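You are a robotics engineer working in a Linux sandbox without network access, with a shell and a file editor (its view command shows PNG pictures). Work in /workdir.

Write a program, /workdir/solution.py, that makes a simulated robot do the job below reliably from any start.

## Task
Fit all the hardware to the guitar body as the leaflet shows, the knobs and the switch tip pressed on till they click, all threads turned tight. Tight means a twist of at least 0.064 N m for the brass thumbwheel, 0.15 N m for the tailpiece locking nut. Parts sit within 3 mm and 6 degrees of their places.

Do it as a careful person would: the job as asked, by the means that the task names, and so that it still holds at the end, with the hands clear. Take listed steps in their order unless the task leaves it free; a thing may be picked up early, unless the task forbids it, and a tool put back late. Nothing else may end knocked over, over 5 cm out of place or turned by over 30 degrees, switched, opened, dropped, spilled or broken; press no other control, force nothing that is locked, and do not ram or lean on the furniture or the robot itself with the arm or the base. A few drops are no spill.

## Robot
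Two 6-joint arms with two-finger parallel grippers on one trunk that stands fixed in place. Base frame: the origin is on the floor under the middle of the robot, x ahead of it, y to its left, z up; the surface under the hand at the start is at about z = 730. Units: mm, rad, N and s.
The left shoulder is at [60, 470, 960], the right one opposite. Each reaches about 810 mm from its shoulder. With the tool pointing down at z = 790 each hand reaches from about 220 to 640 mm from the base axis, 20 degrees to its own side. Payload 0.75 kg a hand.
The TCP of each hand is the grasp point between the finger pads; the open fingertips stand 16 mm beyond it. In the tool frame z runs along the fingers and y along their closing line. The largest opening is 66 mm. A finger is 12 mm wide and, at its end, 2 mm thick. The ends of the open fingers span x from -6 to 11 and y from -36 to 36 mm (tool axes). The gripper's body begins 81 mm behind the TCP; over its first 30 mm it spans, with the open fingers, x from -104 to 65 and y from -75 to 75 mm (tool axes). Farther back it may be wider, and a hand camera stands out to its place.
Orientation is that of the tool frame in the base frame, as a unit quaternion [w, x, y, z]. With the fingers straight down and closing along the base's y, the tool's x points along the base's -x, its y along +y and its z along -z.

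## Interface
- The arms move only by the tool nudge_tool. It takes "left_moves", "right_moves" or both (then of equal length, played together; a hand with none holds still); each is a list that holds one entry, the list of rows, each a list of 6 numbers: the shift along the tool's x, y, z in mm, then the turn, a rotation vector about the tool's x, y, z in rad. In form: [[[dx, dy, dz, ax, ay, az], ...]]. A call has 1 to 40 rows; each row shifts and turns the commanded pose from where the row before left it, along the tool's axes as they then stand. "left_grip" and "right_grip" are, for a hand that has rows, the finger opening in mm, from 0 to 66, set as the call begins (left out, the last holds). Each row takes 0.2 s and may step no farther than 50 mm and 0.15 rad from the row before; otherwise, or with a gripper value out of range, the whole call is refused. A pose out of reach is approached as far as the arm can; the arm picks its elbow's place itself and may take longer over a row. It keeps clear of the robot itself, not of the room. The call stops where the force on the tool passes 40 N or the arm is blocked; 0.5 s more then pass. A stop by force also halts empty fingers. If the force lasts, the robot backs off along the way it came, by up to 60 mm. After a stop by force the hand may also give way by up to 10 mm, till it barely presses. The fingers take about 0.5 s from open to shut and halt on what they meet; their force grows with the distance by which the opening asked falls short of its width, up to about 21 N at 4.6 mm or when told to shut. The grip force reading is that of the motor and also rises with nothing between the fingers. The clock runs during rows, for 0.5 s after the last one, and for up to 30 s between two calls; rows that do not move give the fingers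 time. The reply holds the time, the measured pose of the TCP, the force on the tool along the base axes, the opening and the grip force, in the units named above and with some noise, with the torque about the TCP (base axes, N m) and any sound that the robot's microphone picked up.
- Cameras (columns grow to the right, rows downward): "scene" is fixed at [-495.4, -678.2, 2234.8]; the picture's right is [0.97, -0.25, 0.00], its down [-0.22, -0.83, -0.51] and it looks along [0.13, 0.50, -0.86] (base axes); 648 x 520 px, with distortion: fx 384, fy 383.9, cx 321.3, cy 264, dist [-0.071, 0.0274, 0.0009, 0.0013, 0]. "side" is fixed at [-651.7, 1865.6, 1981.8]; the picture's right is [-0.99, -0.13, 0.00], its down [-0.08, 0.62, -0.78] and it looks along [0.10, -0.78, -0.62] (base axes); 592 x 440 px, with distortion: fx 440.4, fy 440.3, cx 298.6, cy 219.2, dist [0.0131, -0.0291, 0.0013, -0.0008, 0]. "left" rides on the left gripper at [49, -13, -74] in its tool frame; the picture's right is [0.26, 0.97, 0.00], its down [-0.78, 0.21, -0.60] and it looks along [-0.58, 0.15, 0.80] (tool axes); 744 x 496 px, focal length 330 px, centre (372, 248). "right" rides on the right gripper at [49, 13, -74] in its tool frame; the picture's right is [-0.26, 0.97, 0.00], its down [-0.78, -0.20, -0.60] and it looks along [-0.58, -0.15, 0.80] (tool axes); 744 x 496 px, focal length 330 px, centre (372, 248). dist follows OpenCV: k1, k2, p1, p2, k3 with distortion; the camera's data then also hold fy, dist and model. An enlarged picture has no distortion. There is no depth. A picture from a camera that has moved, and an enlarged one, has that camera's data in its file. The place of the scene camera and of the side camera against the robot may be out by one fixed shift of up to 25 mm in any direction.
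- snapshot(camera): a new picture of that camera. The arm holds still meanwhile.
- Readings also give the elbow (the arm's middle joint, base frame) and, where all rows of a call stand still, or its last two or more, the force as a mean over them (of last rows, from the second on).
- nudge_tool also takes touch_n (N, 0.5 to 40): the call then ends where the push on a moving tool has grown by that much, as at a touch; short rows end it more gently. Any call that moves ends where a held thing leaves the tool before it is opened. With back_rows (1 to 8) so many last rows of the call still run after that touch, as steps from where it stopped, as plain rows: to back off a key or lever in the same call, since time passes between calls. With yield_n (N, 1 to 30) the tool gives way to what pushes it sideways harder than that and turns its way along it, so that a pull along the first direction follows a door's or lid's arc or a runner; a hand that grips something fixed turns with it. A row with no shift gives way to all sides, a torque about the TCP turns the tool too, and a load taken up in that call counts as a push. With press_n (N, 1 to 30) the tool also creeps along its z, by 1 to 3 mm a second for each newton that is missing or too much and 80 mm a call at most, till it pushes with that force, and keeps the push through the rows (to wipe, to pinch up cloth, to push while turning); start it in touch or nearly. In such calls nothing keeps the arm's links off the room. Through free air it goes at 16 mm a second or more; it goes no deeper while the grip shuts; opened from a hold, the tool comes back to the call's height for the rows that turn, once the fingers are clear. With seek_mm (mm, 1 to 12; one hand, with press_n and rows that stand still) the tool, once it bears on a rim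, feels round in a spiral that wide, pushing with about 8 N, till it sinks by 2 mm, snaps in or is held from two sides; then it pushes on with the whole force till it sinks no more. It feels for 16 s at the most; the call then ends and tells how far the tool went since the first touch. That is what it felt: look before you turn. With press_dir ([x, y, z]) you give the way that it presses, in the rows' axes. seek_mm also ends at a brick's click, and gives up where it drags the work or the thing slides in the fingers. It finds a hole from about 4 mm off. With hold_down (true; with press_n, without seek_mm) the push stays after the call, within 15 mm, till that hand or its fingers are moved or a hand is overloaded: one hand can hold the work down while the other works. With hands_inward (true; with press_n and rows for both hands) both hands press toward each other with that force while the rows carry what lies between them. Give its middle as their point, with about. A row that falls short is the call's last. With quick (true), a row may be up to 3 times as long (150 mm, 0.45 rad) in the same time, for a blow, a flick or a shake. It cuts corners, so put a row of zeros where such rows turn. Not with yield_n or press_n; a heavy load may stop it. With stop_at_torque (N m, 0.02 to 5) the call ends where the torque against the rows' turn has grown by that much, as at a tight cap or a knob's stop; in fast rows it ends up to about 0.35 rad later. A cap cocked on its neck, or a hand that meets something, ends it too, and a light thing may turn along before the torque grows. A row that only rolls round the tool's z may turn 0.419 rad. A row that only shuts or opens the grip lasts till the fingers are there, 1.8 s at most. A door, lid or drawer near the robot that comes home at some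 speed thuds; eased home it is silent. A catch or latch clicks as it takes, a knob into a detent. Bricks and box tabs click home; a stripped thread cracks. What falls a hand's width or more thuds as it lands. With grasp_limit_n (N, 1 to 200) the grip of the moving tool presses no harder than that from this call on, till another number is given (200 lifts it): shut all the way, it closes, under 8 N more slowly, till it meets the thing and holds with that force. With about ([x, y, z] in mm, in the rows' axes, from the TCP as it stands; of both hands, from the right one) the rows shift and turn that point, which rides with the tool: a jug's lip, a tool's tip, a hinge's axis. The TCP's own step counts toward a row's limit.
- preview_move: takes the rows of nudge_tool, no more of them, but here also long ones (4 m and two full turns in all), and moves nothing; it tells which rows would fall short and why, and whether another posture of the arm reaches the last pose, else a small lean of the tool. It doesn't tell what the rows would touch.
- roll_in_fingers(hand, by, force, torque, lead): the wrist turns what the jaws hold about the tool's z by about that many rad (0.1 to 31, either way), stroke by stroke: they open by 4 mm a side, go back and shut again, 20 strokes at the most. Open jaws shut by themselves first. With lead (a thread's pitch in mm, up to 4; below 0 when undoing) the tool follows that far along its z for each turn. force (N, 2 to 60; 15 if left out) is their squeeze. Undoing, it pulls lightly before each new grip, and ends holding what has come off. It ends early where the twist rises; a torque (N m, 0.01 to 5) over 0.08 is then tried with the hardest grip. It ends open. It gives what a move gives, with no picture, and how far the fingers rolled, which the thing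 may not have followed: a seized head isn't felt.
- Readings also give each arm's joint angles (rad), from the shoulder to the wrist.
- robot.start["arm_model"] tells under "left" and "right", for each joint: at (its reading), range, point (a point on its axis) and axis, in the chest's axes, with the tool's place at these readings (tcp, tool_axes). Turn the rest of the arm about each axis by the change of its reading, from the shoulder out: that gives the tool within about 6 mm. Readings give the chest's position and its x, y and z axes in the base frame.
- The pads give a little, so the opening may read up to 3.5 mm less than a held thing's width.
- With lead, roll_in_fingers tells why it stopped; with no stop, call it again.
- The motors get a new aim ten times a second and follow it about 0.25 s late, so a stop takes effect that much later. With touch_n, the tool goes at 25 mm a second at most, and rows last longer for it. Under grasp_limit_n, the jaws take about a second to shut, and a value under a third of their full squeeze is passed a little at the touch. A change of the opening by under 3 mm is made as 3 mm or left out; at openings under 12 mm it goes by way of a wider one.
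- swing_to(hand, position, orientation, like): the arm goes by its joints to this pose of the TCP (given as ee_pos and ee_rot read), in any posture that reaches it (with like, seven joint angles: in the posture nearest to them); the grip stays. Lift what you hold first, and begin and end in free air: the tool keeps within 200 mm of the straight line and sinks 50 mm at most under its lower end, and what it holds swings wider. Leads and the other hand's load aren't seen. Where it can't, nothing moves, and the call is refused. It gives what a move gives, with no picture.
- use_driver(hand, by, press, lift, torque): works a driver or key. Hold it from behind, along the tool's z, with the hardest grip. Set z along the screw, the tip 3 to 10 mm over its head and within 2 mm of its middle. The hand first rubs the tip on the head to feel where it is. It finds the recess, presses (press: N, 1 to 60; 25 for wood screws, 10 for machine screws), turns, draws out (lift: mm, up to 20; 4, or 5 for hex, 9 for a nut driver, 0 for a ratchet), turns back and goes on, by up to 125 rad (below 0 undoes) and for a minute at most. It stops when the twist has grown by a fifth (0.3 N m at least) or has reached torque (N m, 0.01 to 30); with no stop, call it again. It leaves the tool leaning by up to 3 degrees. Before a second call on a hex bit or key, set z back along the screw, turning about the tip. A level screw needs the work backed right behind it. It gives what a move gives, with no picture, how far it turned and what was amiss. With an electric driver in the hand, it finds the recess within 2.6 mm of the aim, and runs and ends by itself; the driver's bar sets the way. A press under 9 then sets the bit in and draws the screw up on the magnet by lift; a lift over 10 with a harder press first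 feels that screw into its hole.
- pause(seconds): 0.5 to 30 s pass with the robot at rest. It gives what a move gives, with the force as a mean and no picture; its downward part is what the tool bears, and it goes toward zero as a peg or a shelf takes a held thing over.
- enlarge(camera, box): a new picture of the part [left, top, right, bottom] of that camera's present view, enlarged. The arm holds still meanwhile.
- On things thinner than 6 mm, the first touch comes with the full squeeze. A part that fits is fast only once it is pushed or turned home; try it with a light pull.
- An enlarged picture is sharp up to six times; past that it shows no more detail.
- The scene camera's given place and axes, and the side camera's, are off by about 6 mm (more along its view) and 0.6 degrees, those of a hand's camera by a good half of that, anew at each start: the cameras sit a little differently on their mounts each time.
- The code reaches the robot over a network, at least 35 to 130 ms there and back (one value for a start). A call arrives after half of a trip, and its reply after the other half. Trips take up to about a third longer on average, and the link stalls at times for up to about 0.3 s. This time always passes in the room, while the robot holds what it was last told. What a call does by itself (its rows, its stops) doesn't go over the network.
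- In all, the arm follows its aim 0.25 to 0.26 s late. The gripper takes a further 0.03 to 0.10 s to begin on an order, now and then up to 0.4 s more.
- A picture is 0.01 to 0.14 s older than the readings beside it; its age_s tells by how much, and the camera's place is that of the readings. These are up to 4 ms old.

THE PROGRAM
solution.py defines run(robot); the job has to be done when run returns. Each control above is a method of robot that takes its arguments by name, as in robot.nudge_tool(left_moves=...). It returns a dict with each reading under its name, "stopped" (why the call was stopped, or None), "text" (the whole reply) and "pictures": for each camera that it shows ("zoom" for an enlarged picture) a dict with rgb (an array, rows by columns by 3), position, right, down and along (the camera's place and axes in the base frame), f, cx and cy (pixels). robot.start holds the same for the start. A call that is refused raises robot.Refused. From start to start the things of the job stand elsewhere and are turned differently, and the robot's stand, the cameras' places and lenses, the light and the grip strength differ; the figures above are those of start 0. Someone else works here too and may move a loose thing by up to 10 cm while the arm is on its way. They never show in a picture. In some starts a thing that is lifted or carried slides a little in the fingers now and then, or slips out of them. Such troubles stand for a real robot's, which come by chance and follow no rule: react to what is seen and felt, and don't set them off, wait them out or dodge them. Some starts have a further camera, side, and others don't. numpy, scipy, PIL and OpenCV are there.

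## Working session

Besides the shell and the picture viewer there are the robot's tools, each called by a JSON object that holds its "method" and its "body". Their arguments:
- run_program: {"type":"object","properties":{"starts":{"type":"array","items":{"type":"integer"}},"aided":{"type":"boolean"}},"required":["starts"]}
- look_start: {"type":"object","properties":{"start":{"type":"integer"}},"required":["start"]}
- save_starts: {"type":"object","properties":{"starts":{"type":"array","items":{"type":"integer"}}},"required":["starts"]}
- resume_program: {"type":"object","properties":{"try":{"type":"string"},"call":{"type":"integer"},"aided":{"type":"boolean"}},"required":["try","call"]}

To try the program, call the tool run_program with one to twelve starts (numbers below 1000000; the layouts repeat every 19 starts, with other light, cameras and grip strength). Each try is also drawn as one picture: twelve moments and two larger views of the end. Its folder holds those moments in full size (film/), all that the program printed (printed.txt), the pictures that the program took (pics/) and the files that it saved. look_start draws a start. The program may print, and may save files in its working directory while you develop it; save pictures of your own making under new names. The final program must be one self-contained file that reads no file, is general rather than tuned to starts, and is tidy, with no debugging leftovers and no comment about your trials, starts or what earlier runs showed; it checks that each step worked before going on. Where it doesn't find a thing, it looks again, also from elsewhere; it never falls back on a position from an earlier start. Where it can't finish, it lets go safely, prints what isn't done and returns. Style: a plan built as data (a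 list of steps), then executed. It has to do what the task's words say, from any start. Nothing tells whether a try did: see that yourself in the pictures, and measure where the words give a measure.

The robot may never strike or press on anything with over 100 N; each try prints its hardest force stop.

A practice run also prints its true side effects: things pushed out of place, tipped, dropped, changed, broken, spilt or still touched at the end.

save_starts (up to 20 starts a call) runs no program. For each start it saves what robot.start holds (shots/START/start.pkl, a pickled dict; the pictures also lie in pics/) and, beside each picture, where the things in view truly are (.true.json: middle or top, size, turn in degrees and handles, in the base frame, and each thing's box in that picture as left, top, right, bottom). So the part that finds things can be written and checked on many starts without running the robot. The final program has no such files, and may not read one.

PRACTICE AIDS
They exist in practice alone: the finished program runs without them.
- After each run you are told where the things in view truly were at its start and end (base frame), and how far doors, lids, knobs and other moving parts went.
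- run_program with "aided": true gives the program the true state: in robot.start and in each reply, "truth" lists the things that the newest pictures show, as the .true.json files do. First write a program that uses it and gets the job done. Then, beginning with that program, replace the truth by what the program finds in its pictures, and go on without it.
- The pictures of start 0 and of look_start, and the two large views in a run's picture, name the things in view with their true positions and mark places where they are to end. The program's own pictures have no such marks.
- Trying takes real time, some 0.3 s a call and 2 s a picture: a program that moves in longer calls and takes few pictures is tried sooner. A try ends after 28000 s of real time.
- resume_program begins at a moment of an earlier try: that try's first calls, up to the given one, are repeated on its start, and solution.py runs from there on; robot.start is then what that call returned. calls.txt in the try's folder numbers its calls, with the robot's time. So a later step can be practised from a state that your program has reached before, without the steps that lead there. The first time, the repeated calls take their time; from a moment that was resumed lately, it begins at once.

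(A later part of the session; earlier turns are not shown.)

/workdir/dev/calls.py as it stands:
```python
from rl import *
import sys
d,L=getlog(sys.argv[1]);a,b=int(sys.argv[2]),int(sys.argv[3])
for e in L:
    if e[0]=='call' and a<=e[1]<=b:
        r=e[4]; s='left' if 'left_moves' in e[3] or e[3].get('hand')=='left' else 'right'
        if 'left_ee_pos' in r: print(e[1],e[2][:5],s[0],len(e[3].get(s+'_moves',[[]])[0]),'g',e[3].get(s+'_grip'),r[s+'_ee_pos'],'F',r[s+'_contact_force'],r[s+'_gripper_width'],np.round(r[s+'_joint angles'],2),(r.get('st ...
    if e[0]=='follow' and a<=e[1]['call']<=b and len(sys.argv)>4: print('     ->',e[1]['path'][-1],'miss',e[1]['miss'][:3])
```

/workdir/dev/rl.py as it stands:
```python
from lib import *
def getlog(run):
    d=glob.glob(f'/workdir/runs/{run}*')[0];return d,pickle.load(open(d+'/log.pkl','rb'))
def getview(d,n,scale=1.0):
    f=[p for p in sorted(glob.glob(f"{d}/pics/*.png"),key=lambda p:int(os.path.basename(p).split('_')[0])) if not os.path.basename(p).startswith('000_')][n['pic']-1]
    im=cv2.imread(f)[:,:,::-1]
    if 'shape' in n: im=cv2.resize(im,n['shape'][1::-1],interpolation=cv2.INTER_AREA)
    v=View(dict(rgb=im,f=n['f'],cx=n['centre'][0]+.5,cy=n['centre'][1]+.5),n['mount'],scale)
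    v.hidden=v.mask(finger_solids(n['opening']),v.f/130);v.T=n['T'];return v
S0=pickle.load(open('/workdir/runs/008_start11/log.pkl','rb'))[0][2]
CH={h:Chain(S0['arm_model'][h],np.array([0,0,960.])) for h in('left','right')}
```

```bash
cd /workdir/runs/035_start1043; grep "^\[" detail.txt | awk -F'[][ ]' '($2>=225 && $2<=345)' | grep -v reach | cut -c1-150 | head -70; cd ../../dev;  python3 calls.py 035_start1043 250 262 | cut -c1-220;  python3 calls.py 035_start1043 556 566 | cut -c1-220
```

```text
[226 434s]   look l G p 42 [('0.95', 190), ('0.78', 38)] [0.3, 0.0, -0.0] slide [0.2, -0.9, -0.1] 
[231 440s]    wring [12, 27] pad [0.2, 1.2, -0.5] yaw -3
[234 443s]   look l G p 43 [('0.95', 190), ('0.74', 37)] [-0.0, -0.2, -0.1] slide [0.1, -1.0, -0.1] 
[240 450s]    wring [13, 27] pad [0.2, 0.2, 0.5] yaw -3
[243 453s]   look l G p 44 [('0.99', 217), ('0.95', 54)] [-0.3, 0.1, 0.1] slide [0.1, -0.6, -0.1] 
[243 453s]    gauge 43.7 -> 45.5 [0.0, -0.1, 45.5] sup 0.67 p 44 T[-37.0, 48.0, 44.0] t0
[243 453s] RECOVER the thumbwheel at (-37, 48) stops short of its seat
[245 455s] STEP thumbwheel at (-37, 48)
[245 455s]  STROKE left tilt 5 deg 202.5
[248 460s]   look l G p 45 [('0.90', 247), ('1.00', 3)] [-0.3, -0.3, 0.1] slide [0.0, -0.5, -0.1] 
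[250 462s]   look l G p 46 [('0.81', 166), ('0.00', 0)] [0.0, 0.1, -0.3] slide [0.0, -0.4, -0.1] 
[250 462s]    gauge 48.7 -> 48.7 [0.1, -0.5, 43.4] sup 0.42 p 46 T[-37.0, 48.0, 44.0] t0
[254 471s]    stroke 27 z 48.3 pad [0.1, -0.4, -0.3] tw 0.32 yaw -3
[260 488s] RECOVER the left arm was stopped: stopped in row 26 (left hand): the held thing left the tool; the commanded pose is now the measured one
[262 490s] STEP thumbwheel at (-37, 48)
[262 490s]  STROKE left tilt 5 deg 240.0
[266 503s]   look l G p 47 [('0.96', 229), ('0.92', 44)] [2.0, -0.6, 0.3] slide [1.2, -0.9, -0.1] 
[268 504s]   look l G p 48 [('0.96', 222), ('0.93', 43)] [-0.0, 0.2, -0.1] slide [1.4, -0.9, -0.1] 
[268 504s]    gauge 48.7 -> 44.6 [0.1, -0.1, 44.6] sup 0.56 p 48 T[-39.0, 49.0, 44.0] t0
[276 513s]    wring [33, 18] pad [0.6, 0.5, -0.8] yaw -3
[279 517s]   look l G p 49 [('0.96', 221), ('0.93', 40)] [-0.0, 0.0, -0.2] slide [1.6, -1.0, -0.1] 
[289 527s]    wring [33, 13] pad [-0.9, -1.4, 2.0] yaw -3
[292 531s]   look l G p 50 [('0.96', 219), ('0.93', 39)] [-0.1, 0.0, 0.1] slide [1.5, -0.9, -0.1] 
[298 537s]    wring [31, 21] pad [-0.4, -0.5, -0.3] yaw -3
[301 541s]   look l G p 51 [('0.95', 218), ('0.93', 39)] [0.3, -0.2, -0.0] slide [1.8, -1.0, -0.1] 
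[306 546s]    wring [32, 16] pad [0.3, -0.2, 0.5] yaw -3
[309 550s]   look l G p 52 [('0.96', 222), ('0.93', 40)] [-0.2, 0.0, -0.2] slide [1.6, -1.0, -0.1] 
[314 555s]    wring [28, 18] pad [0.2, 0.2, -0.2] yaw -3
[317 559s]   look l G p 53 [('0.96', 219), ('0.93', 39)] [-0.1, 0.0, 0.2] slide [1.6, -1.0, -0.1] 
[322 564s]    wring [31, 19] pad [0.5, 0.7, 0.6] yaw -3
[325 568s]   look l G p 54 [('0.95', 217), ('0.93', 39)] [0.3, -0.1, -0.1] slide [1.8, -1.0, -0.1] 
[332 576s]    wring [33, 21] pad [1.1, 0.7, -0.7] yaw -3
[335 579s]   look l G p 55 [('0.96', 218), ('0.93', 39)] [-0.2, -0.2, 0.3] slide [1.7, -1.1, -0.1] 
[342 587s]    wring [35, 17] pad [0.4, 0.3, 0.3] yaw -3
[345 590s]   look l G p 56 [('0.95', 217), ('0.93', 39)] [0.3, 0.3, -0.1] slide [1.8, -0.9, -0.1] 
251 nudge l 4 g None [514.0, 145.6, 805.0] F [0.0, 0.2, 3.6] 35.6 [ 0.65  0.86  0.    1.08 -0.1   1.15  0.63] 
252 nudge l 2 g None [515.2, 146.3, 802.5] F [-5.7, 4.6, 1.9] 35.6 [ 0.65  0.86  0.    1.08 -0.11  1.14  0.64] 
253 nudge l 1 g 0.0 [515.1, 146.0, 802.4] F [-2.7, 2.4, 3.2] 18.6 [ 0.65  0.86  0.    1.08 -0.11  1.14  0.64] 
254 nudge l 28 g None [509.4, 148.0, 801.7] F [-3.2, 2.9, 2.6] 18.6 [ 0.63  0.98  0.    0.86 -0.02  1.4  -2.94] 
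255 nudge l 1 g 35.8 [509.5, 148.5, 801.9] F [-5.1, 4.1, -0.1] 35.6 [ 0.63  0.98  0.    0.86 -0.03  1.4  -2.94] 
256 nudge l 30 g None [514.1, 146.5, 803.3] F [-10.9, 9.5, 0.8] 35.6 [ 0.65  0.86  0.    1.08 -0.11  1.14  0.63] 
257 nudge l 2 g None [515.0, 145.8, 801.8] F [-6.8, 5.4, 2.3] 35.6 [ 0.65  0.86  0.    1.08 -0.11  1.14  0.64] 
258 nudge l 1 g 0.0 [514.2, 145.9, 800.3] F [-9.3, 7.1, 1.5] 18.6 [ 0.65  0.87  0.    1.08 -0.11  1.14  0.64] 
259 nudge l 28 g None [517.8, 153.9, 804.1] F [5.4, -3.7, 0.2] 0.0 [ 0.61  0.96  0.    0.87 -0.02  1.37 -2.71] stopped in row 26 (left hand): the held 
260 swing l 0 g None [517.9, 154.3, 804.1] F [-5.1, 4.1, -0.5] 0.0 [ 0.61  0.96  0.    0.87 -0.02  1.37 -2.71] 
261 nudge l 1 g 10.0 [520.6, 157.3, 803.6] F [3.0, -1.4, -1.3] 9.9 [ 0.6   0.96  0.    0.87 -0.02  1.37 -2.71] 
262 nudge l 4 g None [521.3, 156.9, 841.4] F [0.3, 0.5, -3.9] 9.9 [ 0.6   0.92  0.    0.83 -0.02  1.45 -2.71] 
556 nudge l 1 g 0.0 [585.2, 146.6, 803.8] F [17.1, -13.9, -0.1] 18.9 [ 0.67  1.08  0.    0.69 -0.4   1.25  1.25] 
557 nudge l 18 g None [580.6, 145.8, 797.1] F [-19.3, 7.0, 2.2] 18.9 [ 0.47  1.12  0.    0.62  0.29  1.31 -1.35] 
558 nudge l 1 g 35.8 [579.6, 146.7, 796.6] F [-13.6, 6.6, -0.4] 35.6 [ 0.46  1.12  0.    0.62  0.29  1.32 -1.36] 
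559 nudge l 20 g None [583.7, 146.8, 803.9] F [-15.4, 13.9, 1.5] 35.6 [ 0.67  1.09  0.    0.68 -0.39  1.27  1.24] 
560 nudge l 2 g None [583.8, 146.8, 801.6] F [-17.0, 12.6, 2.7] 35.6 [ 0.67  1.1   0.    0.66 -0.39  1.28  1.24] 
561 nudge l 2 g None [584.4, 146.5, 801.4] F [17.1, -14.3, -3.1] 35.6 [ 0.67  1.09  0.    0.68 -0.39  1.26  1.24] 
562 nudge l 2 g None [583.9, 146.7, 803.6] F [-5.0, 3.6, -3.5] 35.6 [ 0.67  1.09  0.    0.67 -0.39  1.28  1.24] 
563 nudge l 1 g 0.0 [584.0, 146.2, 804.0] F [-6.4, 5.4, 0.4] 18.6 [ 0.67  1.09  0.    0.67 -0.39  1.28  1.24] 
564 nudge l 18 g None [580.8, 146.9, 797.6] F [-20.5, 8.9, 1.9] 18.6 [ 0.46  1.11  0.    0.63  0.29  1.31 -1.35] 
565 nudge l 1 g 35.8 [579.8, 147.3, 797.5] F [-12.7, 7.3, 0.5] 35.6 [ 0.46  1.11  0.    0.63  0.29  1.32 -1.35] 
566 nudge l 20 g None [584.0, 147.6, 804.8] F [-16.0, 13.3, 1.7] 35.6 [ 0.67  1.08  0.    0.68 -0.39  1.27  1.24] 
```

```bash
cd /workdir/runs; for d in 035_*; do echo "== $d"; awk '/STEP switch tip/{p=1} p' $d/detail.txt | grep "^\[" | grep -E "HEARD|measure|tamp|RECOVER|INSERT|STAGE" | cut -c1-140 | tail -7; done; grep -h RECOVER 035_*/detail.txt | cut -c1-150
```

```text
== 035_start1026
[1394 2227s]  STAGE [-54.0, 151.0, 42.0] [0.0, 0.0, 1.0] tilt -55
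[1423 2278s]  INSERT tilt -20
[1445 2299s]    HEARD : snap
[1451 2304s]   measure [0.5, -0.2, 0.0] [0.2, -0.1, -0.0] sup 0.64 True p 266 T-
== 035_start1027
[1304 2104s]  STAGE [-69.3, -37.6, 47.5] [0.17, -0.98, 0.0] tilt -9
[1332 2179s]  INSERT tilt -54
[1378 2222s]   measure [-0.2, -0.6, 3.1] [-1.4, -1.2, -0.0] sup 0.92 False p 273 T[88.0, -134.0, 50.5] t2
[1388 2237s]    HEARD : snap
[1390 2241s]   tamp [87.5, -134.3, 66.5] -> 65.3
[1393 2242s]   measure [-0.4, -0.6, 0.2] [0.2, -0.1, -0.0] sup 0.84 True p 276 T[88.0, -134.0, 50.5] t2
== 035_start1029
[1589 2524s]  STAGE [-81.0, -109.0, 42.0] [0.0, 0.0, 1.0] tilt -55
[1619 2582s]  INSERT tilt -25
[1665 2630s]   measure [-0.1, -0.0, 5.7] [-0.0, 0.2, -0.0] sup 0.76 False p 261 T[87.0, -132.0, 53.5] t0
[1676 2644s]    HEARD : snap
[1678 2646s]   tamp [88.0, -134.0, 69.2] -> 64.0
[1681 2648s]   measure [-0.3, -0.2, -0.1] [0.2, 0.0, 0.0] sup 0.89 True p 264 T[87.0, -132.0, 48.5] t2
== 035_start1030
[1276 2024s]  INSERT tilt -41
[1321 2062s]   measure [-0.1, 0.1, 6.3] [-2.4, -1.2, 0.0] sup 0.97 False p 249 T[87.0, -133.0, 54.5] t3
[1339 2094s]    HEARD : snap
[1341 2097s]   tamp [87.6, -133.3, 69.8] -> 63.0
[1344 2098s]   measure [-0.3, 0.1, 0.0] [-0.3, -0.2, 0.0] sup 0.81 True p 252 T[87.0, -133.0, 48.5] t1
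== 035_start1031
[1502 2403s]  STAGE [-68.0, -44.0, 42.0] [0.0, 0.0, 1.0] tilt -55
[1530 2453s]  INSERT tilt -15
[1556 2474s]    HEARD : snap
[1562 2479s]   measure [0.1, -0.0, -0.0] [0.3, 0.4, -0.0] sup 0.93 True p 266 T[88.0, -132.0, 48.5] t2
== 035_start1034
[1541 2432s]  STAGE [-121.2, 116.5, 47.5] [-0.5, -0.87, 0.0] tilt -6
[1571 2508s]  INSERT tilt -55
[1600 2536s]    HEARD : snap
[1606 2542s]   measure [-0.1, 0.0, -0.0] [-0.2, -0.4, 0.0] sup 0.87 True p 259 T[88.0, -134.0, 48.5] t2
== 035_start1037
[1984 3720s]  STAGE [-62.0, 65.6, 47.5] [-0.94, -0.34, 0.0] tilt 1
[2011 3780s]  STAGE [-69.3, -36.6, 47.5] [0.17, -0.98, 0.0] tilt -16
[2039 3848s]  INSERT tilt -54
[2062 3874s]    HEARD : snap
[2068 3881s]   measure [-0.2, 0.2, 0.0] [-0.1, -0.2, 0.0] sup 0.90 True p 508 T[87.0, -125.0, 48.5] t2
== 035_start1040
[1259 2076s]  INSERT tilt -39
[1283 2099s] RECOVER the left arm can't reach there
[1283 2099s]  STAGE [63.0, 148.0, 42.0] [0.0, 0.0, 1.0] tilt -29
[1312 2174s]  STAGE [-69.0, -47.0, 42.0] [0.0, 0.0, 1.0] tilt -6
[1341 2217s]  INSERT tilt -15
[1376 2256s]    HEARD : snap
[1382 2262s]   measure [-0.2, -0.2, 0.1] [0.3, -0.4, -0.0] sup 0.69 True p 272 T[88.0, -134.0, 48.5] t2
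== 035_start1043
[1629 2545s] RECOVER the switch tip isn't at [-62. 368.   6.]
[1651 2591s]  STAGE [-81.0, -109.0, 42.0] [0.0, 0.0, 1.0] tilt -32
[1681 2648s]  INSERT tilt -40
[1727 2696s]   measure [-0.9, -0.1, 6.3] [3.5, -4.6, -0.0] sup 0.93 False p 319 T[82.0, -133.0, 55.5] t7
[1742 2713s]    HEARD : snap
[1744 2716s]   tamp [85.9, -135.0, 69.7] -> 63.3
[1747 2718s]   measure [-0.3, 0.0, -0.1] [0.5, -0.2, 0.0] sup 0.97 True p 322 T[82.0, -133.0, 48.5] t2
== 035_start1044
[1312 2135s]  INSERT tilt 50
[1357 2176s]   measure [0.9, -0.6, 5.6] [-0.8, -0.7, 0.1] sup 0.84 False p 263 T-
[1372 2205s]    HEARD : snap
[1374 2208s]   tamp [88.7, -134.4, 69.1] -> 63.1
[1377 2209s]   measure [-0.3, 0.0, 0.0] [-0.1, -0.4, -0.0] sup 0.96 True p 266 T-
[526 943s] RECOVER the shim isn't at [-110. -258.    5.]
[552 986s] RECOVER the fingers don't get down
[884 1393s] RECOVER the locking nut isn't at [-19. 276.   6.]
[530 968s] RECOVER the right arm was stopped: stopped in row 10 (right hand): the held thing left the tool; the commanded pose is now the measured one
[1133 1964s] RECOVER the fingers shut on 0.0 mm, not on the locking nut at (41, 102)
[1139 1969s] RECOVER the locking nut at (41, 102) isn't to be seen there
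[1712 3380s] RECOVER no locking nut is to be found
[1283 2099s] RECOVER the left arm can't reach there
[243 453s] RECOVER the thumbwheel at (-37, 48) stops short of its seat
[260 488s] RECOVER the left arm was stopped: stopped in row 26 (left hand): the held thing left the tool; the commanded pose is now the measured one
[1629 2545s] RECOVER the switch tip isn't at [-62. 368.   6.]
```

```bash
cd /workdir/dev; export PYTHONPATH=$PYTHONPATH:.; cat sl.py; python3 sl.py 035 2>&1 | cut -c1-400; python3 sl.py 032 2>&1 | cut -c1-400
```

```text
import sys,re,glob,json,numpy as np
for d in sorted(glob.glob(f'/workdir/runs/{sys.argv[1]}*/detail.txt')):
    o=[];arm=False;n=0
    for l in open(d):
        w=l.split('] ',1)[-1].split()
        if not w: continue
        if w[0]=='PICK': kind=w[1][:5]; tilt=w[-3]
        if w[0] in('INSERT','STAGE'): arm=True;n+=1
        elif w[0]=='hold' and arm:
            a,b=[np.array(json.loads(x)) for x in re.findall(r'\[[^\]]*\]',l)[1:3]]; arm=False
            if np.linalg.norm(a)>1.0 or np.linalg.norm(b)>3: o.append(f'{n}:{kind}{a.tolist()}{b[1]:.0f}°')
        elif w[0]=='RECOVER' and 'left the' in l: o.append(f'{n}:DROP-{kind}/t{tilt}@{l.split()[0][1:]}'); arm=False
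    print(d.split('/')[-2][-4:],n,' '.join(o).replace(', ',','))
1026 18 11:locki[-0.5,0.1,1.7]1°
1027 18 10:tailp[-0.3,0.0,2.6]-0° 14:knob[-0.2,-0.0,2.1]0°
1029 19 5:shim[-1.6,-0.1,2.1]-0°
1030 17 1:thumb[-0.6,0.0,1.5]-0° 11:locki[-0.7,0.1,1.8]1° 12:locki[-0.3,0.0,1.1]0° 14:knob[-0.1,0.1,1.3]6°
1031 19 11:locki[-1.0,0.2,1.8]-0° 13:locki[-0.6,-0.0,1.1]0°
1034 19 18:switc[0.8,-0.3,-2.0]-0°
1037 21 1:thumb[-0.3,0.1,1.0]1° 4:DROP-shim/t-15@530 12:tailp[0.1,-0.2,2.4]-0° 15:knob[0.0,0.1,2.8]1° 19:switc[-0.4,0.3,1.0]0°
1040 20 11:locki[-0.6,0.1,1.6]1° 12:locki[1.1,-0.0,3.2]1°
1043 22 1:DROP-thumb/t-5@260 10:surro[1.7,-0.0,5.6]0°
1044 17 12:locki[-0.7,0.0,0.9]-1°
1007 16 4:shim[-0.3,-0.1,2.4]-1° 7:picku[0.1,0.1,4.8]0° 9:surro[0.4,-0.0,5.2]-1°
1008 18 3:DROP-bridg/t-5@410 9:surro[-0.4,-0.0,2.5]-0° 11:locki[-0.5,0.1,1.6]1° 17:switc[0.5,-0.3,-1.4]-0°
1009 20 7:picku[0.1,-0.1,3.9]0° 13:locki[-4.2,0.5,3.8]-9° 19:switc[1.0,0.1,-1.1]5°
1010 19 1:thumb[0.6,-0.0,-0.9]2° 3:bridg[-1.0,-0.1,2.2]0° 11:tailp[-0.5,-0.1,2.5]-0° 12:locki[-0.7,0.1,2.9]1° 18:switc[1.1,-0.3,-1.5]-4°
1012 19 3:bridg[-0.4,0.1,2.4]1° 5:DROP-shim/t-5@647 13:locki[-0.7,0.1,0.9]-0° 15:knob[-0.6,-0.0,3.4]0°
1013 18 2:thumb[-0.3,0.1,1.2]1° 3:bridg[-0.3,0.8,1.5]-2° 5:shim[1.4,0.0,-1.0]-1° 18:switc[1.0,0.2,-1.2]1°
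1014 22 5:DROP-shim/t-5@431 13:DROP-tailp/t-5@700 15:locki[-0.5,0.1,1.0]-0° 16:locki[0.4,0.0,3.1]4°
1017 21 1:thumb[-0.3,0.0,2.6]2° 2:thumb[-0.4,0.1,1.1]-0° 5:DROP-shim/t-5@540 6:shim[1.0,-0.1,-0.3]-2° 7:DROP-shim/t-10@610 8:DROP-shim/t-7@633 13:surro[-0.8,0.0,4.7]-0° 16:locki[-0.8,-0.0,2.0]0°
1020 23 14:locki[-0.5,0.0,1.7]1°
1024 23 14:locki[-0.5,0.1,1.6]1° 15:locki[-0.2,0.1,1.0]1° 15:DROP-locki/t-10@1207 22:switc[-1.9,-0.2,0.8]-5°
```

```bash
cd /workdir; cat src/c_shapes.py src/h_find.py
```

```text
# ----------------------------------------------------------------------------
# What the things look like. The work frame has its origin on the job board under the
# guitar's middle, y from the neck to the tail and z up. A part's frame has its origin in
# the middle of its underside and x along its length.
# ----------------------------------------------------------------------------
TABLE, TOP, FLOOR = -9.0, 42.0, 26.0    # heights: bench, guitar top, cavity floor
BOARD = (-170, 160, -370, 370)
CAVITIES = [(0, 0), (0, -90)]
POSTS = [(-37, 48), (37, 48)]
STUDS = [(-41, 102), (41, 102)]
VOLUME_POTS = [(-92, 32), (-126, 72)]
TONE_POTS = [(-88, 96), (-108, 142)]
SWITCH = (88, -134)
PEGS = [(33, 236), (33, 288), (33, 340)]
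BARS = [(104, 265, 68, 8), (104, 315, 68, 8)] + [(101 + x, y, 8, 46) for x in (-40, 40) for y in (-258, -334)]
BINDING = np.array([
    (-29.0, -185.9), (-33.1, -177.7), (-33.5, -167.0), (-34.2, -154.9), (-36.9, -144.9),
    (-41.9, -137.5), (-49.7, -134.4), (-57.7, -135.7), (-65.1, -140.0), (-71.2, -147.6),
    (-75.9, -156.4), (-81.0, -163.0), (-88.8, -165.5), (-96.9, -164.1), (-104.7, -159.8),
    (-111.2, -151.9), (-115.3, -140.6), (-117.4, -126.9), (-117.5, -110.5), (-114.7, -92.4),
    (-109.1, -74.5), (-104.1, -58.9), (-102.0, -45.6), (-103.2, -32.5), (-107.3, -19.1),
    (-115.4, -3.1), (-129.4, 18.2), (-139.7, 35.5), (-146.4, 52.6), (-150.1, 70.1),
    (-151.4, 87.1), (-150.6, 104.4), (-147.3, 122.0), (-142.0, 137.7), (-134.5, 151.5),
    (-124.6, 163.3), (-112.3, 173.2), (-98.2, 181.1), (-83.4, 187.0), (-66.0, 191.9),
    (-41.4, 196.1), (-16.3, 197.8), (12.4, 197.8), (37.6, 196.0), (62.6, 191.5), (80.4, 186.1),
    (94.8, 180.0), (108.5, 172.2), (120.7, 162.7), (130.8, 151.8), (138.9, 139.0), (145.0, 124.1),
    (149.0, 107.0), (150.8, 89.7), (150.7, 72.8), (148.5, 55.0), (143.5, 37.0), (135.0, 18.9),
    (121.0, -2.3), (111.2, -18.2), (105.9, -30.9), (103.2, -43.7), (102.8, -60.2), (109.2, -84.8),
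    (119.9, -110.0), (124.9, -131.6), (124.6, -150.0), (121.6, -165.3), (116.8, -178.7),
    (110.5, -189.2), (102.8, -195.8), (93.6, -198.6), (84.4, -197.6), (77.2, -193.6),
    (72.7, -186.6), (69.8, -177.6), (66.3, -168.4), (59.9, -161.9), (52.4, -160.2),
    (44.6, -161.4), (38.8, -166.4), (35.9, -173.4), (33.5, -182.3), (27.9, -189.4)])


def rounded_box(length, width, corner, step=2.5):
    """Points round a rectangle with rounded corners, in order, and their outward normals."""
    points, normals = [], []
    inner = np.array([length / 2 - corner, width / 2 - corner, 0])
    count = int(np.clip(np.ceil(corner * 2.5 / step), 2, 12))
    for quarter in range(4):
        out = heading((quarter + (np.arange(count) + 0.5) / count) * np.pi / 2)
        side = heading(np.array((quarter + 1) * np.pi / 2)).round()
        start, end = np.sign(out[0]) * inner, np.sign(side + cross(EZ, side)) * inner
        n = int(norm(end - start) / step)
        points += [start + corner * out, start + corner * side + np.outer((np.arange(n) + 0.5) / max(n, 1), end - start)]
        normals += [out, np.tile(side, (n, 1))]
    return np.vstack(points), np.vstack(normals)


def rim(length, width, corner, at, colour=ANY, step=2.5):
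    points, normals = rounded_box(length, width, corner, step)
    return edges(points + at, cross(EZ, normals), -normals, colour)


def spot(radius, at, colour=-LIGHT, count=12):
    return circle(at, radius, colour, count)


class Kind:
    """A kind of part: a prism with rounded corners, and the marks on its two faces."""

    def __init__(self, name, size, corner=None, chamfer=0.0, crown=0.0, marks=(), bore=0.0, low=0.0):
        self.name = name
        self.length, self.width, self.height = size
        self.round = corner is None
        self.chamfer, self.crown, self.bore = chamfer, crown, bore
        self.low = low      # how far up its side the fingers end
        corner = self.width / 2 if self.round else corner
        step = min(2.5, self.width / 12)
        self.points, self.normals = rounded_box(self.length, self.width, corner, step)
        self.ring = rim(self.length, self.width, corner, (0, 0, 0), step=step)
        self.marks = np.vstack([np.zeros((0, 13)), *marks])
        self.middle = EZ * self.height / 2
        self.corners = np.vstack([self.points, self.points + EZ * (self.height + crown)])
        self.skin = np.vstack([self.corners, self.points * 0.4, self.points + self.middle])

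    def edges(self, eye, pixel):
        """The edges that are seen from a point given in the part's frame, with pixels of this size."""
        sight = unit(eye - self.middle - self.points)
        facing = (sight * self.normals).sum(1)
        above, below = eye[2] > self.height + 3, eye[2] < -3
        foot, shoulder, top = self.ring.copy(), self.ring.copy(), self.ring.copy()
        shoulder[:, 2] = self.height - 1.2 * self.chamfer
        top[:, :3] += self.height * EZ - self.chamfer * self.normals
        slope_seen, wall_seen = facing + 0.85 * sight[:, 2] > 0.15, facing * self.height > 2 * pixel
        found = [foot[wall_seen | below]]
        if self.chamfer > 2.5 * pixel:
            found += [top[slope_seen | above], shoulder[wall_seen | slope_seen]]
        else:
            inward = np.where(slope_seen, 0.5 * wall_seen, 1.0)[:, None]
            found.append((shoulder + inward * (top - shoulder))[wall_seen | slope_seen | above])
        for k in np.flatnonzero((facing > 0) != np.roll(facing > 0, 1)):
            k = k if abs(facing[k]) < abs(facing[k - 1]) else k - 1
            if abs(sight[k, 2]) < 0.95:
                found.append(line(foot[k, :3], shoulder[k, :3], -self.normals[k], step=1.2))
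        return np.vstack(found + [self.marks] * int(above))


PAIR = (-1, 1)
SIX = np.arange(6) - 2.5
WHEEL = Kind("thumbwheel", (19.8, 19.8, 6), chamfer=0.9, bore=2.7, low=0.5, marks=[spot(2.7, (0, 0, 6), count=16)])
NUT = Kind("locking nut", (17.9, 17.9, 12), chamfer=0.9, bore=3.2)
KNOB = Kind("knob", (24.1, 24.1, 14), chamfer=1.0, bore=3.2)
TIP = Kind("switch tip", (11, 11, 15), chamfer=1.0, bore=2.0)
BRIDGE = Kind("bridge", (88.1, 14.15, 9), 7, crown=4, low=1.5,
              marks=[spot(2.8, (37 * s, 0, 9), count=16) for s in PAIR]
              + [rim(7.7, 8.2, 1, (10.25 * k, 0, 12.1), -BLUE, 3.0) for k in SIX])
TAILPIECE = Kind("tailpiece", (101.1, 19.2, 12), 9.55, crown=4, low=3,
                 marks=[spot(3.3, (41 * s, 0, 12), count=20) for s in PAIR])
SHIM = Kind("shim", (68.5, 36.5, 7.5), 0.3, low=3.8)
PICKUP = Kind("pickup", (70.1, 38.1, 19.5), 3.2, crown=0.7, low=10.5,
              marks=[spot(2.27, (10 * k, 9 * s, 20.4), count=8) for k in SIX for s in PAIR])
SURROUND = Kind("surround", (90.1, 46.1, 8), 3.2, low=1.5,
                marks=[rim(71, 39, 2.2, (0, 0, 8), -LIGHT)]
                + [spot(1.45, (40.5 * s, 18 * t, 8), count=6) for s in PAIR for t in PAIR])
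KINDS = [WHEEL, NUT, KNOB, TIP, BRIDGE, TAILPIECE, SHIM, PICKUP, SURROUND]
CAPS = [NUT, KNOB, TIP]     # these have their hole in one end only


def binding(count):
    """Points along the middle of the guitar's white edge, and their outward normals."""
    run = np.r_[0, np.cumsum(np.linalg.norm(np.diff(BINDING, axis=0), axis=1))]
    curve, at = CubicSpline(run, BINDING), np.linspace(2, run[-1] - 2, count)
    return np.c_[curve(at), np.full(count, TOP)], cross(EZ, np.c_[unit(curve(at, 1)), np.zeros(count)])


def guitar_edges():
    points, out = binding(330)
    found = [edges(points + s * 1.08 * out, cross(out, EZ), -s * out, LIGHT) for s in PAIR]
    found += [rim(71.85, 39.85, 2, (*xy, TOP), -WOOD) for xy in CAVITIES]
    found += [circle((*xy, TOP + 1.6), 6.1, BLUE) for xy in POSTS]
    found += [circle((*xy, TOP + 3.1), 7.1, BLUE) for xy in STUDS]
    found.append(circle((*SWITCH, TOP + 1), 16.05, LIGHT, 40))
    for xy, out in product(VOLUME_POTS + TONE_POTS, heading(np.arange(6) * np.pi / 3 + np.pi / 2)):
        middle, along = np.r_[xy, TOP + 2.65] + 5.8 * out, 2.5 * cross(EZ, out)
        found.append(line(middle - along, middle + along, -out, BLUE, count=3))
    return np.vstack(found)


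def board_edges():
    x0, x1, y0, y1 = BOARD
    return rim(x1 - x0, y1 - y0, 8, ((x0 + x1) / 2, (y0 + y1) / 2, 0), TEAL, 5.0)


GUITAR_EDGES, BOARD_EDGES = guitar_edges(), board_edges()

# The fingers, in the tool's frame.
PAD_X, FINGER_END = 3.5, 16.0


def finger_edges(opening):
    found = []
    for s in PAIR:
        near = np.array([PAD_X + 4.88, s * (opening / 2 + 1.8), FINGER_END])
        far = np.array([PAD_X - 4.88, s * (opening / 2 - 0.1), FINGER_END])
        up_near, up_far = np.array([0.196, s * 0.443, -1]), np.array([-0.366, s * 0.101, -1])
        found += [line(far + EX, far + 8.8 * EX, (0, -s, 0.3), LIGHT, count=12),
                  line(far + 2 * up_far, far + 50 * up_far, (0, -s, 0), LIGHT, count=30),
                  line(near + 3 * up_near, near + 30 * up_near, (1, 0, 0.3), LIGHT, count=20)]
    return np.vstack(found)


def finger_solids(opening):
    blade = [(-4.9, 0, 16), (4.9, 0, 16), (-4.9, 1.9, 16), (4.9, 1.9, 16), (15, 5, -35), (15, 24.6, -35),
             (-23.5, 5, -35), (-23.5, 24, -35), (-33.5, 7.5, -62), (17.5, 7.5, -62)]
    root = [(x, y, z) for x, z in ((-32, -62), (-2, -35), (18, -35), (23, -40), (25, -48), (25, -66))
            for y in (4, 28)]
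    return [(np.array(solid) + (PAD_X, opening / 2, 0)) * (1, s, 1) for solid in (blade, root) for s in PAIR]


def finger_points(opening):
    """Points on the fingers' skin, for keeping them off things."""
    return np.array([(PAD_X + x, s * (opening / 2 + y), FINGER_END - up)
                     for up in (0, 3, 7, 12, 19, 28, 40, 55) for s in PAIR
                     for x in (-5 - 0.37 * up, 0, 5 + 0.2 * up) for y in (0.1 * up, 2 + 0.44 * up)])


BODY_POINTS = np.array(list(product(np.linspace(-104, 65, 9), np.linspace(-75, 75, 7), (-81.0,)))
                       + list(product((-104, 65), np.linspace(-75, 75, 7), (-111.0,)))
                       + list(product((60,), (-25, 0, 25), (-70.0,))) + list(product((-70, 70), (-60, 0, 60), (-160.0, -220.0))))


# ----------------------------------------------------------------------------
# Recognising loose parts in pictures.
# ----------------------------------------------------------------------------
CELL = 1.25
HOLE = 0.05     # contrast by which a hole shows
ON_SIDE = about_axis(1, np.pi / 2)
LEANS = np.array([np.eye(3)] + [rot(heading(a * np.pi / 6) * t * DEG) for t in range(4, 45, 4) for a in np.arange(12.0)])


def fixtures():
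    """Where things are that pass for small parts: pins, rests, and the edges of guitar and bench."""
    found = np.ones(MAP_SIZE, np.float32)
    paint(found, np.array([(-197, -485), (LEAFLET_X - 20, -485), (LEAFLET_X - 20, 480), (-197, 480)]), 0)
    for xy in POSTS + STUDS + VOLUME_POTS + TONE_POTS + [SWITCH] + PEGS:
        paint(found, circle((*xy, 0), 7), 1)
    for x, y, length, width in BARS:
        paint(found, rounded_box(length + 16, width + 16, 1)[0] + (x, y, 0), 1)
    for point in binding(400)[0]:
        paint(found, circle(point, 4), 1)
    return found


FIXTURES = fixtures()


def settled(kind, middle, axes, ground):
    """The pose, with about these axes, in which a part with its middle over this place lies lowest."""
    axes = LEANS @ axes
    skin = (kind.skin - kind.middle) @ np.swapaxes(axes, 1, 2)
    level = (height_at(ground, skin + middle) - skin[..., 2]).max(1)
    best = int((level + 0.6 * (np.arange(len(level)) > 0)).argmin())
    return pose(np.r_[middle[:2], level[best]] - axes[best] @ kind.middle, axes[best])


def fit_part(views, kind, T, ground, reaches):
    """Fits a resting part to the views. It is free to lean where the ground under it isn't flat."""
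    middle = apply(T, kind.middle)
    uneven = np.ptp(height_at(ground, apply(T, kind.skin))) > 1
    lean = 0.1 if uneven else 0.01
    masks = [behind_guitar(view) if middle[2] < FLOOR else view.hidden for view in views]
    fit = fit_edges(views, kind.edges, T, [4, 4, 2 if uneven else 0.3 if kind.round else 0.7, lean, lean, 0.25], reaches, masks, middle)
    return Part(kind, fit.T, merit=(fit.support + fit.worst) / 2 * min(1.0, 0.6 + 0.6 * fit.seen))


def behind_guitar(view):
    mask, outline = view.hidden.copy(), np.c_[BINDING, np.full(len(BINDING), TOP)]
    if view.depth(outline).min() > 5:
        cv2.fillPoly(mask, [np.clip(view.project(outline), -2e4, 2e4).round().astype(np.int32)], 1)
    return mask


def colours(views, points, normals):
    """The colours of points of a surface, in each view that faces them."""
    found = [np.zeros((0, 3))]
    for view in views:
        uv = view.project(points)
        found.append(view.sample(uv[None])[0][view.sees(uv) & ((unit(view.T[:3, 3] - points) * normals).sum(1) > 0.2)])
    return np.vstack(found)


def shade(views, part):
    """Whether a knob is white or black: its top may glare, so the darker of its skin tells."""
    kind, R = part.kind, part.T[:3, :3]
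    wall = colours(views, apply(part.T, kind.points + kind.middle), kind.normals @ R.T)
    top = colours(views, apply(part.T, 0.7 * kind.points + 2 * kind.middle), R[:, 2])
    dark = min([np.median(c.mean(1)) for c in (wall, top) if len(c) > 5], default=128)
    return "black" if dark < 72 else "white"


def overlap(a, b, margin=0):
    """How much two parts cover each other from above, as a share of the smaller."""
    boxes = [apply(p.T, p.kind.corners + margin * np.tile(p.kind.normals, (2, 1))) for p in (a, b)]
    boxes = [cv2.convexHull(box[:, :2].astype(np.float32)) for box in boxes]
    return cv2.intersectConvexConvex(*boxes)[0] / min(cv2.contourArea(box) for box in boxes)


# -- From afar: matching outlines from above

def doubled(x, y):
    """Directions as unit vectors of twice their angle, so that opposite ones are alike."""
    return unit(np.stack([(x * x - y * y).sum(-1), (2 * x * y).sum(-1)], -1))


def edge_map(view, level):
    """The picture's edges as if they lay at this level, seen from above; and the map's corner."""
    eye = view.T[:3, 3]
    low = np.maximum(eye[:2] - (eye[2] - level), (-250, -510))
    high = np.minimum(eye[:2] + (eye[2] - level), (LEAFLET_X, 510))
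    x, y = np.meshgrid(*[np.arange(a, max(b, a + 160), CELL) for a, b in zip(low, high)], indexing="ij")
    uv = view.project(np.dstack([x, y, np.full_like(x, level)]))
    seen = view.sees(uv.reshape(-1, 2), behind_guitar(view) if level < FLOOR else None, 5).reshape(x.shape)
    across, along = np.gradient(view.sample(uv), axis=(0, 1))
    size = np.sqrt((across ** 2 + along ** 2).sum(-1))
    found = doubled(across, along) * (np.clip((size - 3) / 9, 0, 1) * seen)[..., None]
    return cv2.GaussianBlur(found.astype(np.float32), (0, 0), 0.8), np.r_[low, level]


def outlines(kind):
    """The ways a part may lie: its yaws, its axes, its outline from above, and the height of that."""
    yield range(0, 180, 180 if kind.round else 6), np.eye(3), np.vstack([kind.ring, kind.marks]), kind.height
    if kind in CAPS:
        yield range(0, 180, 20), ON_SIDE, rim(kind.height, kind.width, 1.0, (0, 0, 0), step=1.2), kind.width / 2


def guesses(view, found, corner, kind, ground):
    """Poses at which a part's outline matches an edge map best."""
    eye, half = view.T[:3, 3], int(kind.length * 0.62 / CELL) + 3
    for yaws, face, outline, height in outlines(kind):
        scale = (eye[2] - corner[2]) / (eye[2] - corner[2] + 8 - height)
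        yaws, scores = about_axis(2, np.array(yaws) * DEG), []
        for yaw in yaws:
            E = moved(outline, pose(R=yaw))
            pattern = np.zeros((2 * half + 1, 2 * half + 1, 2), np.float32)
            np.add.at(pattern, tuple(np.round(E[:, :2] * scale / CELL).astype(int).T + half),
                      doubled(E[:, 6:7], E[:, 7:8]) / len(E))
            scores.append(cv2.matchTemplate(found, pattern, cv2.TM_CCORR))
        best, which = np.max(scores, axis=0), np.argmax(scores, axis=0)
        peaks = np.argwhere((best == cv2.dilate(best, np.ones((9, 9)))) & (best > 0.26))
        for i, j in sorted(peaks, key=lambda p: -best[tuple(p)])[:24 if kind.round else 3]:
            place = corner + CELL * np.array([i + half, j + half, 0])
            axes, above, middle = yaws[which[i, j]] @ face, kind.middle * (face is not ON_SIDE), place
            for _ in range(2):
                T = settled(kind, middle, axes, ground)
                top = apply(T, kind.middle + above)[2]
                middle = eye + (place - eye) * (top - eye[2]) / (place[2] - eye[2]) - T[:3, :3] @ above
            if abs(top - corner[2]) < 24:
                yield settled(kind, middle, axes, ground)


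def recognise(views, bench, known=(), levels=(8,)):
    """The parts that these views show besides the known ones. Large ones come first, and hide small ones."""
    ground, parts = bench.heights(loose=False), list(known)
    maps = [(view, *edge_map(view, level)) for view in views for level in levels]
    for kinds, least in (([SURROUND, PICKUP, TAILPIECE, BRIDGE], 0.5), ([SHIM], 0.5), ([KNOB, WHEEL, NUT, TIP], 0.25)):
        tried, fitted = [], []
        for (view, found, corner), kind in product(maps, kinds):
            for T in guesses(view, found, corner, kind, ground):
                guess = Part(kind, T)
                if any(overlap(guess, p) > 0.4 for p in parts if norm(p.middle - guess.middle) < 70) or any(
                        p.kind is kind and norm(p.middle - guess.middle) < 2 and abs(p.T[:3, 2] @ T[:3, 2]) > 0.98
                        and abs(p.T[:3, 0] @ T[:3, 0]) > 0.98 for p in tried):
                    continue
                tried.append(guess)
                near = [v for v in views if v is view or (v.sees(v.project([guess.middle]))[0]
                                                          and unit(v.T[:3, 3] - guess.middle)[2] > 0.65)]
                part = fit_part(near, kind, T, ground, (6, 4, 2))
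                if 0.15 < part.merit < 0.5 and len(near) > 1:
                    part.merit = max(part.merit, 0.75 * fit_part([view], kind, part.T, ground, (3, 2)).merit)
                if part.merit > least and not is_false(near, part) and not is_fixture(part):
                    part.colour = shade(near, part) if kind is KNOB else ""
                    fitted.append(part)
        for part in sorted(fitted, key=rank, reverse=True):
            if all(overlap(part, p) < 0.25 for p in parts):
                parts.append(part)
    return parts[len(known):]


def is_false(views, part):
    """Whether a supposed part has the colour of something else."""
    kind = part.kind
    if abs(part.T[2, 2]) > 0.7:
        face = kind.points * (0.93 if kind is SURROUND else 0.55) + (1 + np.sign(part.T[2, 2])) * kind.middle
        inside = colours(views, apply(part.T, face), EZ)
    else:
        normals = kind.normals @ part.T[:3, :3].T
        upper = normals[:, 2] > 0.5
        inside = colours(views, apply(part.T, kind.points[upper] + kind.middle), normals[upper])
    if not len(inside):
        return True
    red, green, blue = inside.T / (inside.mean(1) + 20)
    teal, warm = np.mean((green + blue) / 2 - red > 0.23) > 0.6, np.median(red - blue) > 0.31
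    holes = [sign or 0 for sign in hole_signs(views, part)] if kind in (WHEEL, NUT) else [0, 0]
    if kind is WHEEL and holes[1] < HOLE:
        return True
    mirrors = kind in (NUT, BRIDGE, TAILPIECE) and (part.merit > 0.55 or max(holes) > 4 * HOLE)
    return not mirrors and (teal or kind in CAPS and warm)


def is_fixture(part):
    return part.kind in CAPS and height_at(FIXTURES, part.middle) > 0


def rank(part):
    """Of two readings of one thing, the one that explains more edges is the likelier."""
    return part.merit + 0.004 * part.kind.width + 0.15 * (part.kind is WHEEL)


# -- From near: trying every way a small part may lie at a place

def slid(views, kind, T, reach):
    """Pose T, slid over the ground to where the part's edges match the views best, and how well."""
    ticks = np.arange(-reach, reach + 0.1, 0.75)
    shifts, score = np.array(list(product(ticks, ticks, [0]))), 0
    for view in views:
        eye = apply(inverse(T), view.T[:3, 3])
        E = moved(kind.edges(eye, 0.6), T)
        E = E[::len(E) // 60 + 1]
        normal = in_picture(view, E)[1] * 0.55 * view.f / norm(eye)
        uv = view.project(E[:, :3] + shifts[:, None])
        slope = view.sample(uv + normal) - view.sample(uv - normal)
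        seen = view.sees(uv.reshape(-1, 2)).reshape(uv.shape[:2])
        score = score + np.where(seen, np.minimum(strength(slope, E[None, :, 9:12]), 24) / 24, 0.3).mean(1) / len(views)
    return shifted(T, shifts[score.argmax()]), score.max()


def identify(views, middle, ground):
    """The small part that close views show near a place."""
    starts = []
    for kind in (KNOB, WHEEL, NUT, TIP):
        ways = [np.eye(3)] + [about_axis(2, a * DEG) @ ON_SIDE for a in range(0, 180, 15) if kind in CAPS]
        poses = [settled(kind, middle, axes, ground) for axes in ways]
        for out in heading(np.arange(6) * np.pi / 3):
            T = settled(kind, middle + 4 * out, np.eye(3), ground)
            poses += [T] * all(norm(gap(T, other)[2:] * (0.03, 1, 1, 0)) > 0.1 for other in poses)
        found = sorted((slid(views, kind, T, 6) for T in poses), key=lambda pair: -pair[1])
        for T, _ in found[:3]:
            axes = np.eye(3) if T[2, 2] > 0.6 else about_axis(2, np.arctan2(T[1, 2], T[0, 2])) @ ON_SIDE
            starts += [(kind, T), (kind, settled(kind, apply(T, kind.middle), axes, ground))]
    parts = [fit_part(views, kind, T, ground, (8, 5, 3, 2)) for kind, T in starts]
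    part = max((p for p in parts if p.kind is not WHEEL or not is_false(views, p)), key=rank)
    part.colour = shade(views, part) if part.kind is KNOB else ""
    return part


def hole_signs(views, part, squarely=0.33):
    """For a cap's lower and upper end: how much its middle stands out as a hole; None if not seen."""
    kind, signs = part.kind, []
    out = heading(np.arange(24) * np.pi / 12)
    for z, way in ((0, -1), (kind.height, 1)):
        found = []
        for view, shift in product(views, grid(-1, 1, -1, 1, 0.5)):
            sight = view.T[:3, 3] - part.middle
            uv = np.array([view.project(apply(part.T, out * r + z * EZ)) for r in (0.6 * kind.bore, kind.bore + 1.3)])
            uv += shift * view.f / norm(sight)
            seen = view.sees(uv[0]) & view.sees(uv[1])
            if way * unit(sight) @ part.T[:3, 2] > squarely and seen.sum() > 16:
                inner, outer = view.sample(uv)[:, seen]
                contrast = (inner - outer) @ unit(np.median(inner - outer, axis=0))
                found.append(np.percentile(contrast, 25) / (norm(np.median(outer, axis=0)) + 40))
        signs.append(max(found, default=None))
    return signs


def orient(views, part):
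    """Turns a cap's pose over if its hole shows to be at the other end. Tells whether it did."""
    if part.kind not in CAPS:
        return False
    lower, upper = hole_signs(views, part, 0.55 if part.oriented else 0.33)
    if part.oriented:
        wrong = upper is not None and upper > 2.5 * HOLE + (lower or 0)
    else:
        wrong = (HOLE if lower is None else lower) < (HOLE if upper is None else upper)
        part.oriented = (lower is None) != (upper is None) or max(lower or 0, upper or 0) > HOLE
    if wrong:
        part.T = part.T @ pose(part.kind.height * EZ, about_axis(0, np.pi))
    return wrong
```

```bash
cd /workdir/runs; tail -qn1 035_*/printed.txt; free -m; cat ../dev/devlog.py; cat ../src/a_geometry.py | head -40; df -h /workdir | tail -1
```

```text
rss 260 calls 1453 pics 266 t 2311.6 real 4056 cpu 140
rss 229 calls 1395 pics 276 t 2249.2 real 3758 cpu 126
rss 233 calls 1683 pics 264 t 2655.2 real 4456 cpu 105
rss 231 calls 1347 pics 252 t 2108.7 real 3462 cpu 94
rss 250 calls 1564 pics 266 t 2488.4 real 3959 cpu 104
rss 228 calls 1609 pics 259 t 2549.8 real 4032 cpu 127
rss 323 calls 2071 pics 508 t 3888.1 real 6100 cpu 475
rss 234 calls 1384 pics 272 t 2268.8 real 4010 cpu 122
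rss 247 calls 1749 pics 322 t 2725.8 real 4754 cpu 149
rss 223 calls 1380 pics 266 t 2219.9 real 3247 cpu 87
               total        used        free      shared  buff/cache   available
Mem:            3984         370        3293          13         589        3614
Swap:              0           0           0


# ---- DEV ONLY
import pickle, time, os, traceback
np.set_printoptions(precision=2, suppress=True, linewidth=200)
LOG = []
class Tap:
    def __init__(s, r):
        s.r = r; s.start = r.start; s.Refused = r.Refused; s.n = 0; s.pic = 0; s.t = 0
    def __getattr__(s, name):
        def f(**k):
            r = getattr(s.r, name)(**k); s.n += 1
            if name in ('snapshot', 'enlarge'): s.pic += 1
            if r.get('t'): s.t = r['t']
            LOG.append(('call', s.n, name, k, {a: b for a, b in r.items() if a != 'pictures'}))
            return r
        return f
def note(tag, **k): LOG.append((tag, k))
def save_log(): pickle.dump(LOG, open('log.pkl', 'wb'))
def overlay(name, view, sets, sc=1):
    im = view.rgb[:, :, ::-1].copy()
    if sc != 1: im = cv2.resize(im, None, fx=sc, fy=sc, interpolation=cv2.INTER_CUBIC)
    for E, col, mask in sets:
        uv = view.project(E[:, :3]); ok = view.sees(uv, mask) & (view.depth(E[:, :3]) > 20)
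        for p in uv[ok]: cv2.circle(im, tuple(int(x) for x in ((p + 0.5) * sc - 0.5) * 16), 14, col, -1, cv2.LINE_AA, 4)
    cv2.imwrite(name + '.jpg', im, [cv2.IMWRITE_JPEG_QUALITY, 90])
_follow = Arm.follow
def follow(s, path, grip=None, learn=0.2, **o):
    q0, lead = s.q.copy(), s.slack.copy(); r = _follow(s, path, grip, learn, **o)
    note('follow', side=s.side, q0=q0, path=np.array(path), q=s.q.copy(), aim=s.aim.copy(), sag=lead, learn=learn, call=s.robot.n, miss=gap(s.tool, s.tool_at(path[-1])))
    return r
Arm.follow = follow
_view = Arm.view
def view(s, box=None, f=None):
    v = _view(s, box, f); v.pic = s.robot.pic
    note('view', side=s.side, pic=v.pic, q=s.q.copy(), T=v.T.copy(), mount=s.mount, opening=s.opening, f=v.f, centre=v.centre, shape=v.rgb.shape, held=s.held and (s.held.kind.name, s.held.T.copy()), call=s.robot.n)
    return v
Arm.view = view
_look = look
def look(arm, bench, search=False):
    T = arm.tool; v = _look(arm, bench, search)
    note('look', side=arm.side, pic=v.pic, T=v.T.copy(), tool=arm.tool, q=arm.q.copy(), step=gap(T, arm.tool), located=v.located, error=arm.error.copy(), search=search, on_guitar=arm.on_guitar)
    if not v.located or any(f.support < 0.7 and f.count > 25 for f, *_ in v.fits): overlay(f'look{v.pic:03d}', v, [(E, (0, 255, 0) if ok else (0, 0, 255), m) for f, E, m, ok in v.fits])
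    return v
VERBOSE = True

def sounds(arm):
    return [l for l in arm.heard.split('\n') if not l.startswith(('left', 'right', 'chest', 't:'))]
import io
class _P(pickle.Pickler):
    def persistent_id(s, o):
        if isinstance(o, Tap): return ('robot',)
        if isinstance(o, type) and globals().get(o.__name__) is o and o.__module__ == __name__: return ('g', o.__name__)
        if isinstance(o, Kind): return ('g', [k for k, v in globals().items() if v is o][0])
def keep(name, robot, *things):
    _P(open(f'/workdir/dev/state_{name}.pkl', 'wb')).dump(things); print('KEPT', name, 'at call', robot.n)
def back(name, robot):
    class U(pickle.Unpickler):
        def persistent_load(s, i): return robot if i[0] == 'robot' else globals()[i[1]]
    return U(open(f'/workdir/dev/state_{name}.pkl', 'rb')).load()
from contextlib import suppress
from dataclasses import dataclass
from itertools import product

import cv2
import numpy as np
from scipy.interpolate import CubicSpline
from scipy.spatial.transform import Rotation


class Trouble(Exception):
    """A step didn't work out."""


class Lost(Trouble):
    """A part isn't where it was thought to be."""


# ----------------------------------------------------------------------------
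# Geometry. A pose is a 4 x 4 matrix; lengths are in mm, angles in rad.
# ----------------------------------------------------------------------------
EX, EY, EZ = np.eye(3)
DEG = np.pi / 180


def unit(v):
    v = np.asarray(v, float)
    return v / np.maximum(np.linalg.norm(v, axis=-1, keepdims=True), 1e-12)


def norm(v):
    return float(np.linalg.norm(v))


def cross(a, b):
    a, b = np.asarray(a), np.asarray(b)
    return np.stack([a[..., 1] * b[..., 2] - a[..., 2] * b[..., 1],
                     a[..., 2] * b[..., 0] - a[..., 0] * b[..., 2],
                     a[..., 0] * b[..., 1] - a[..., 1] * b[..., 0]], axis=-1)

/dev/vda        252G   17G   65G  20% /
```

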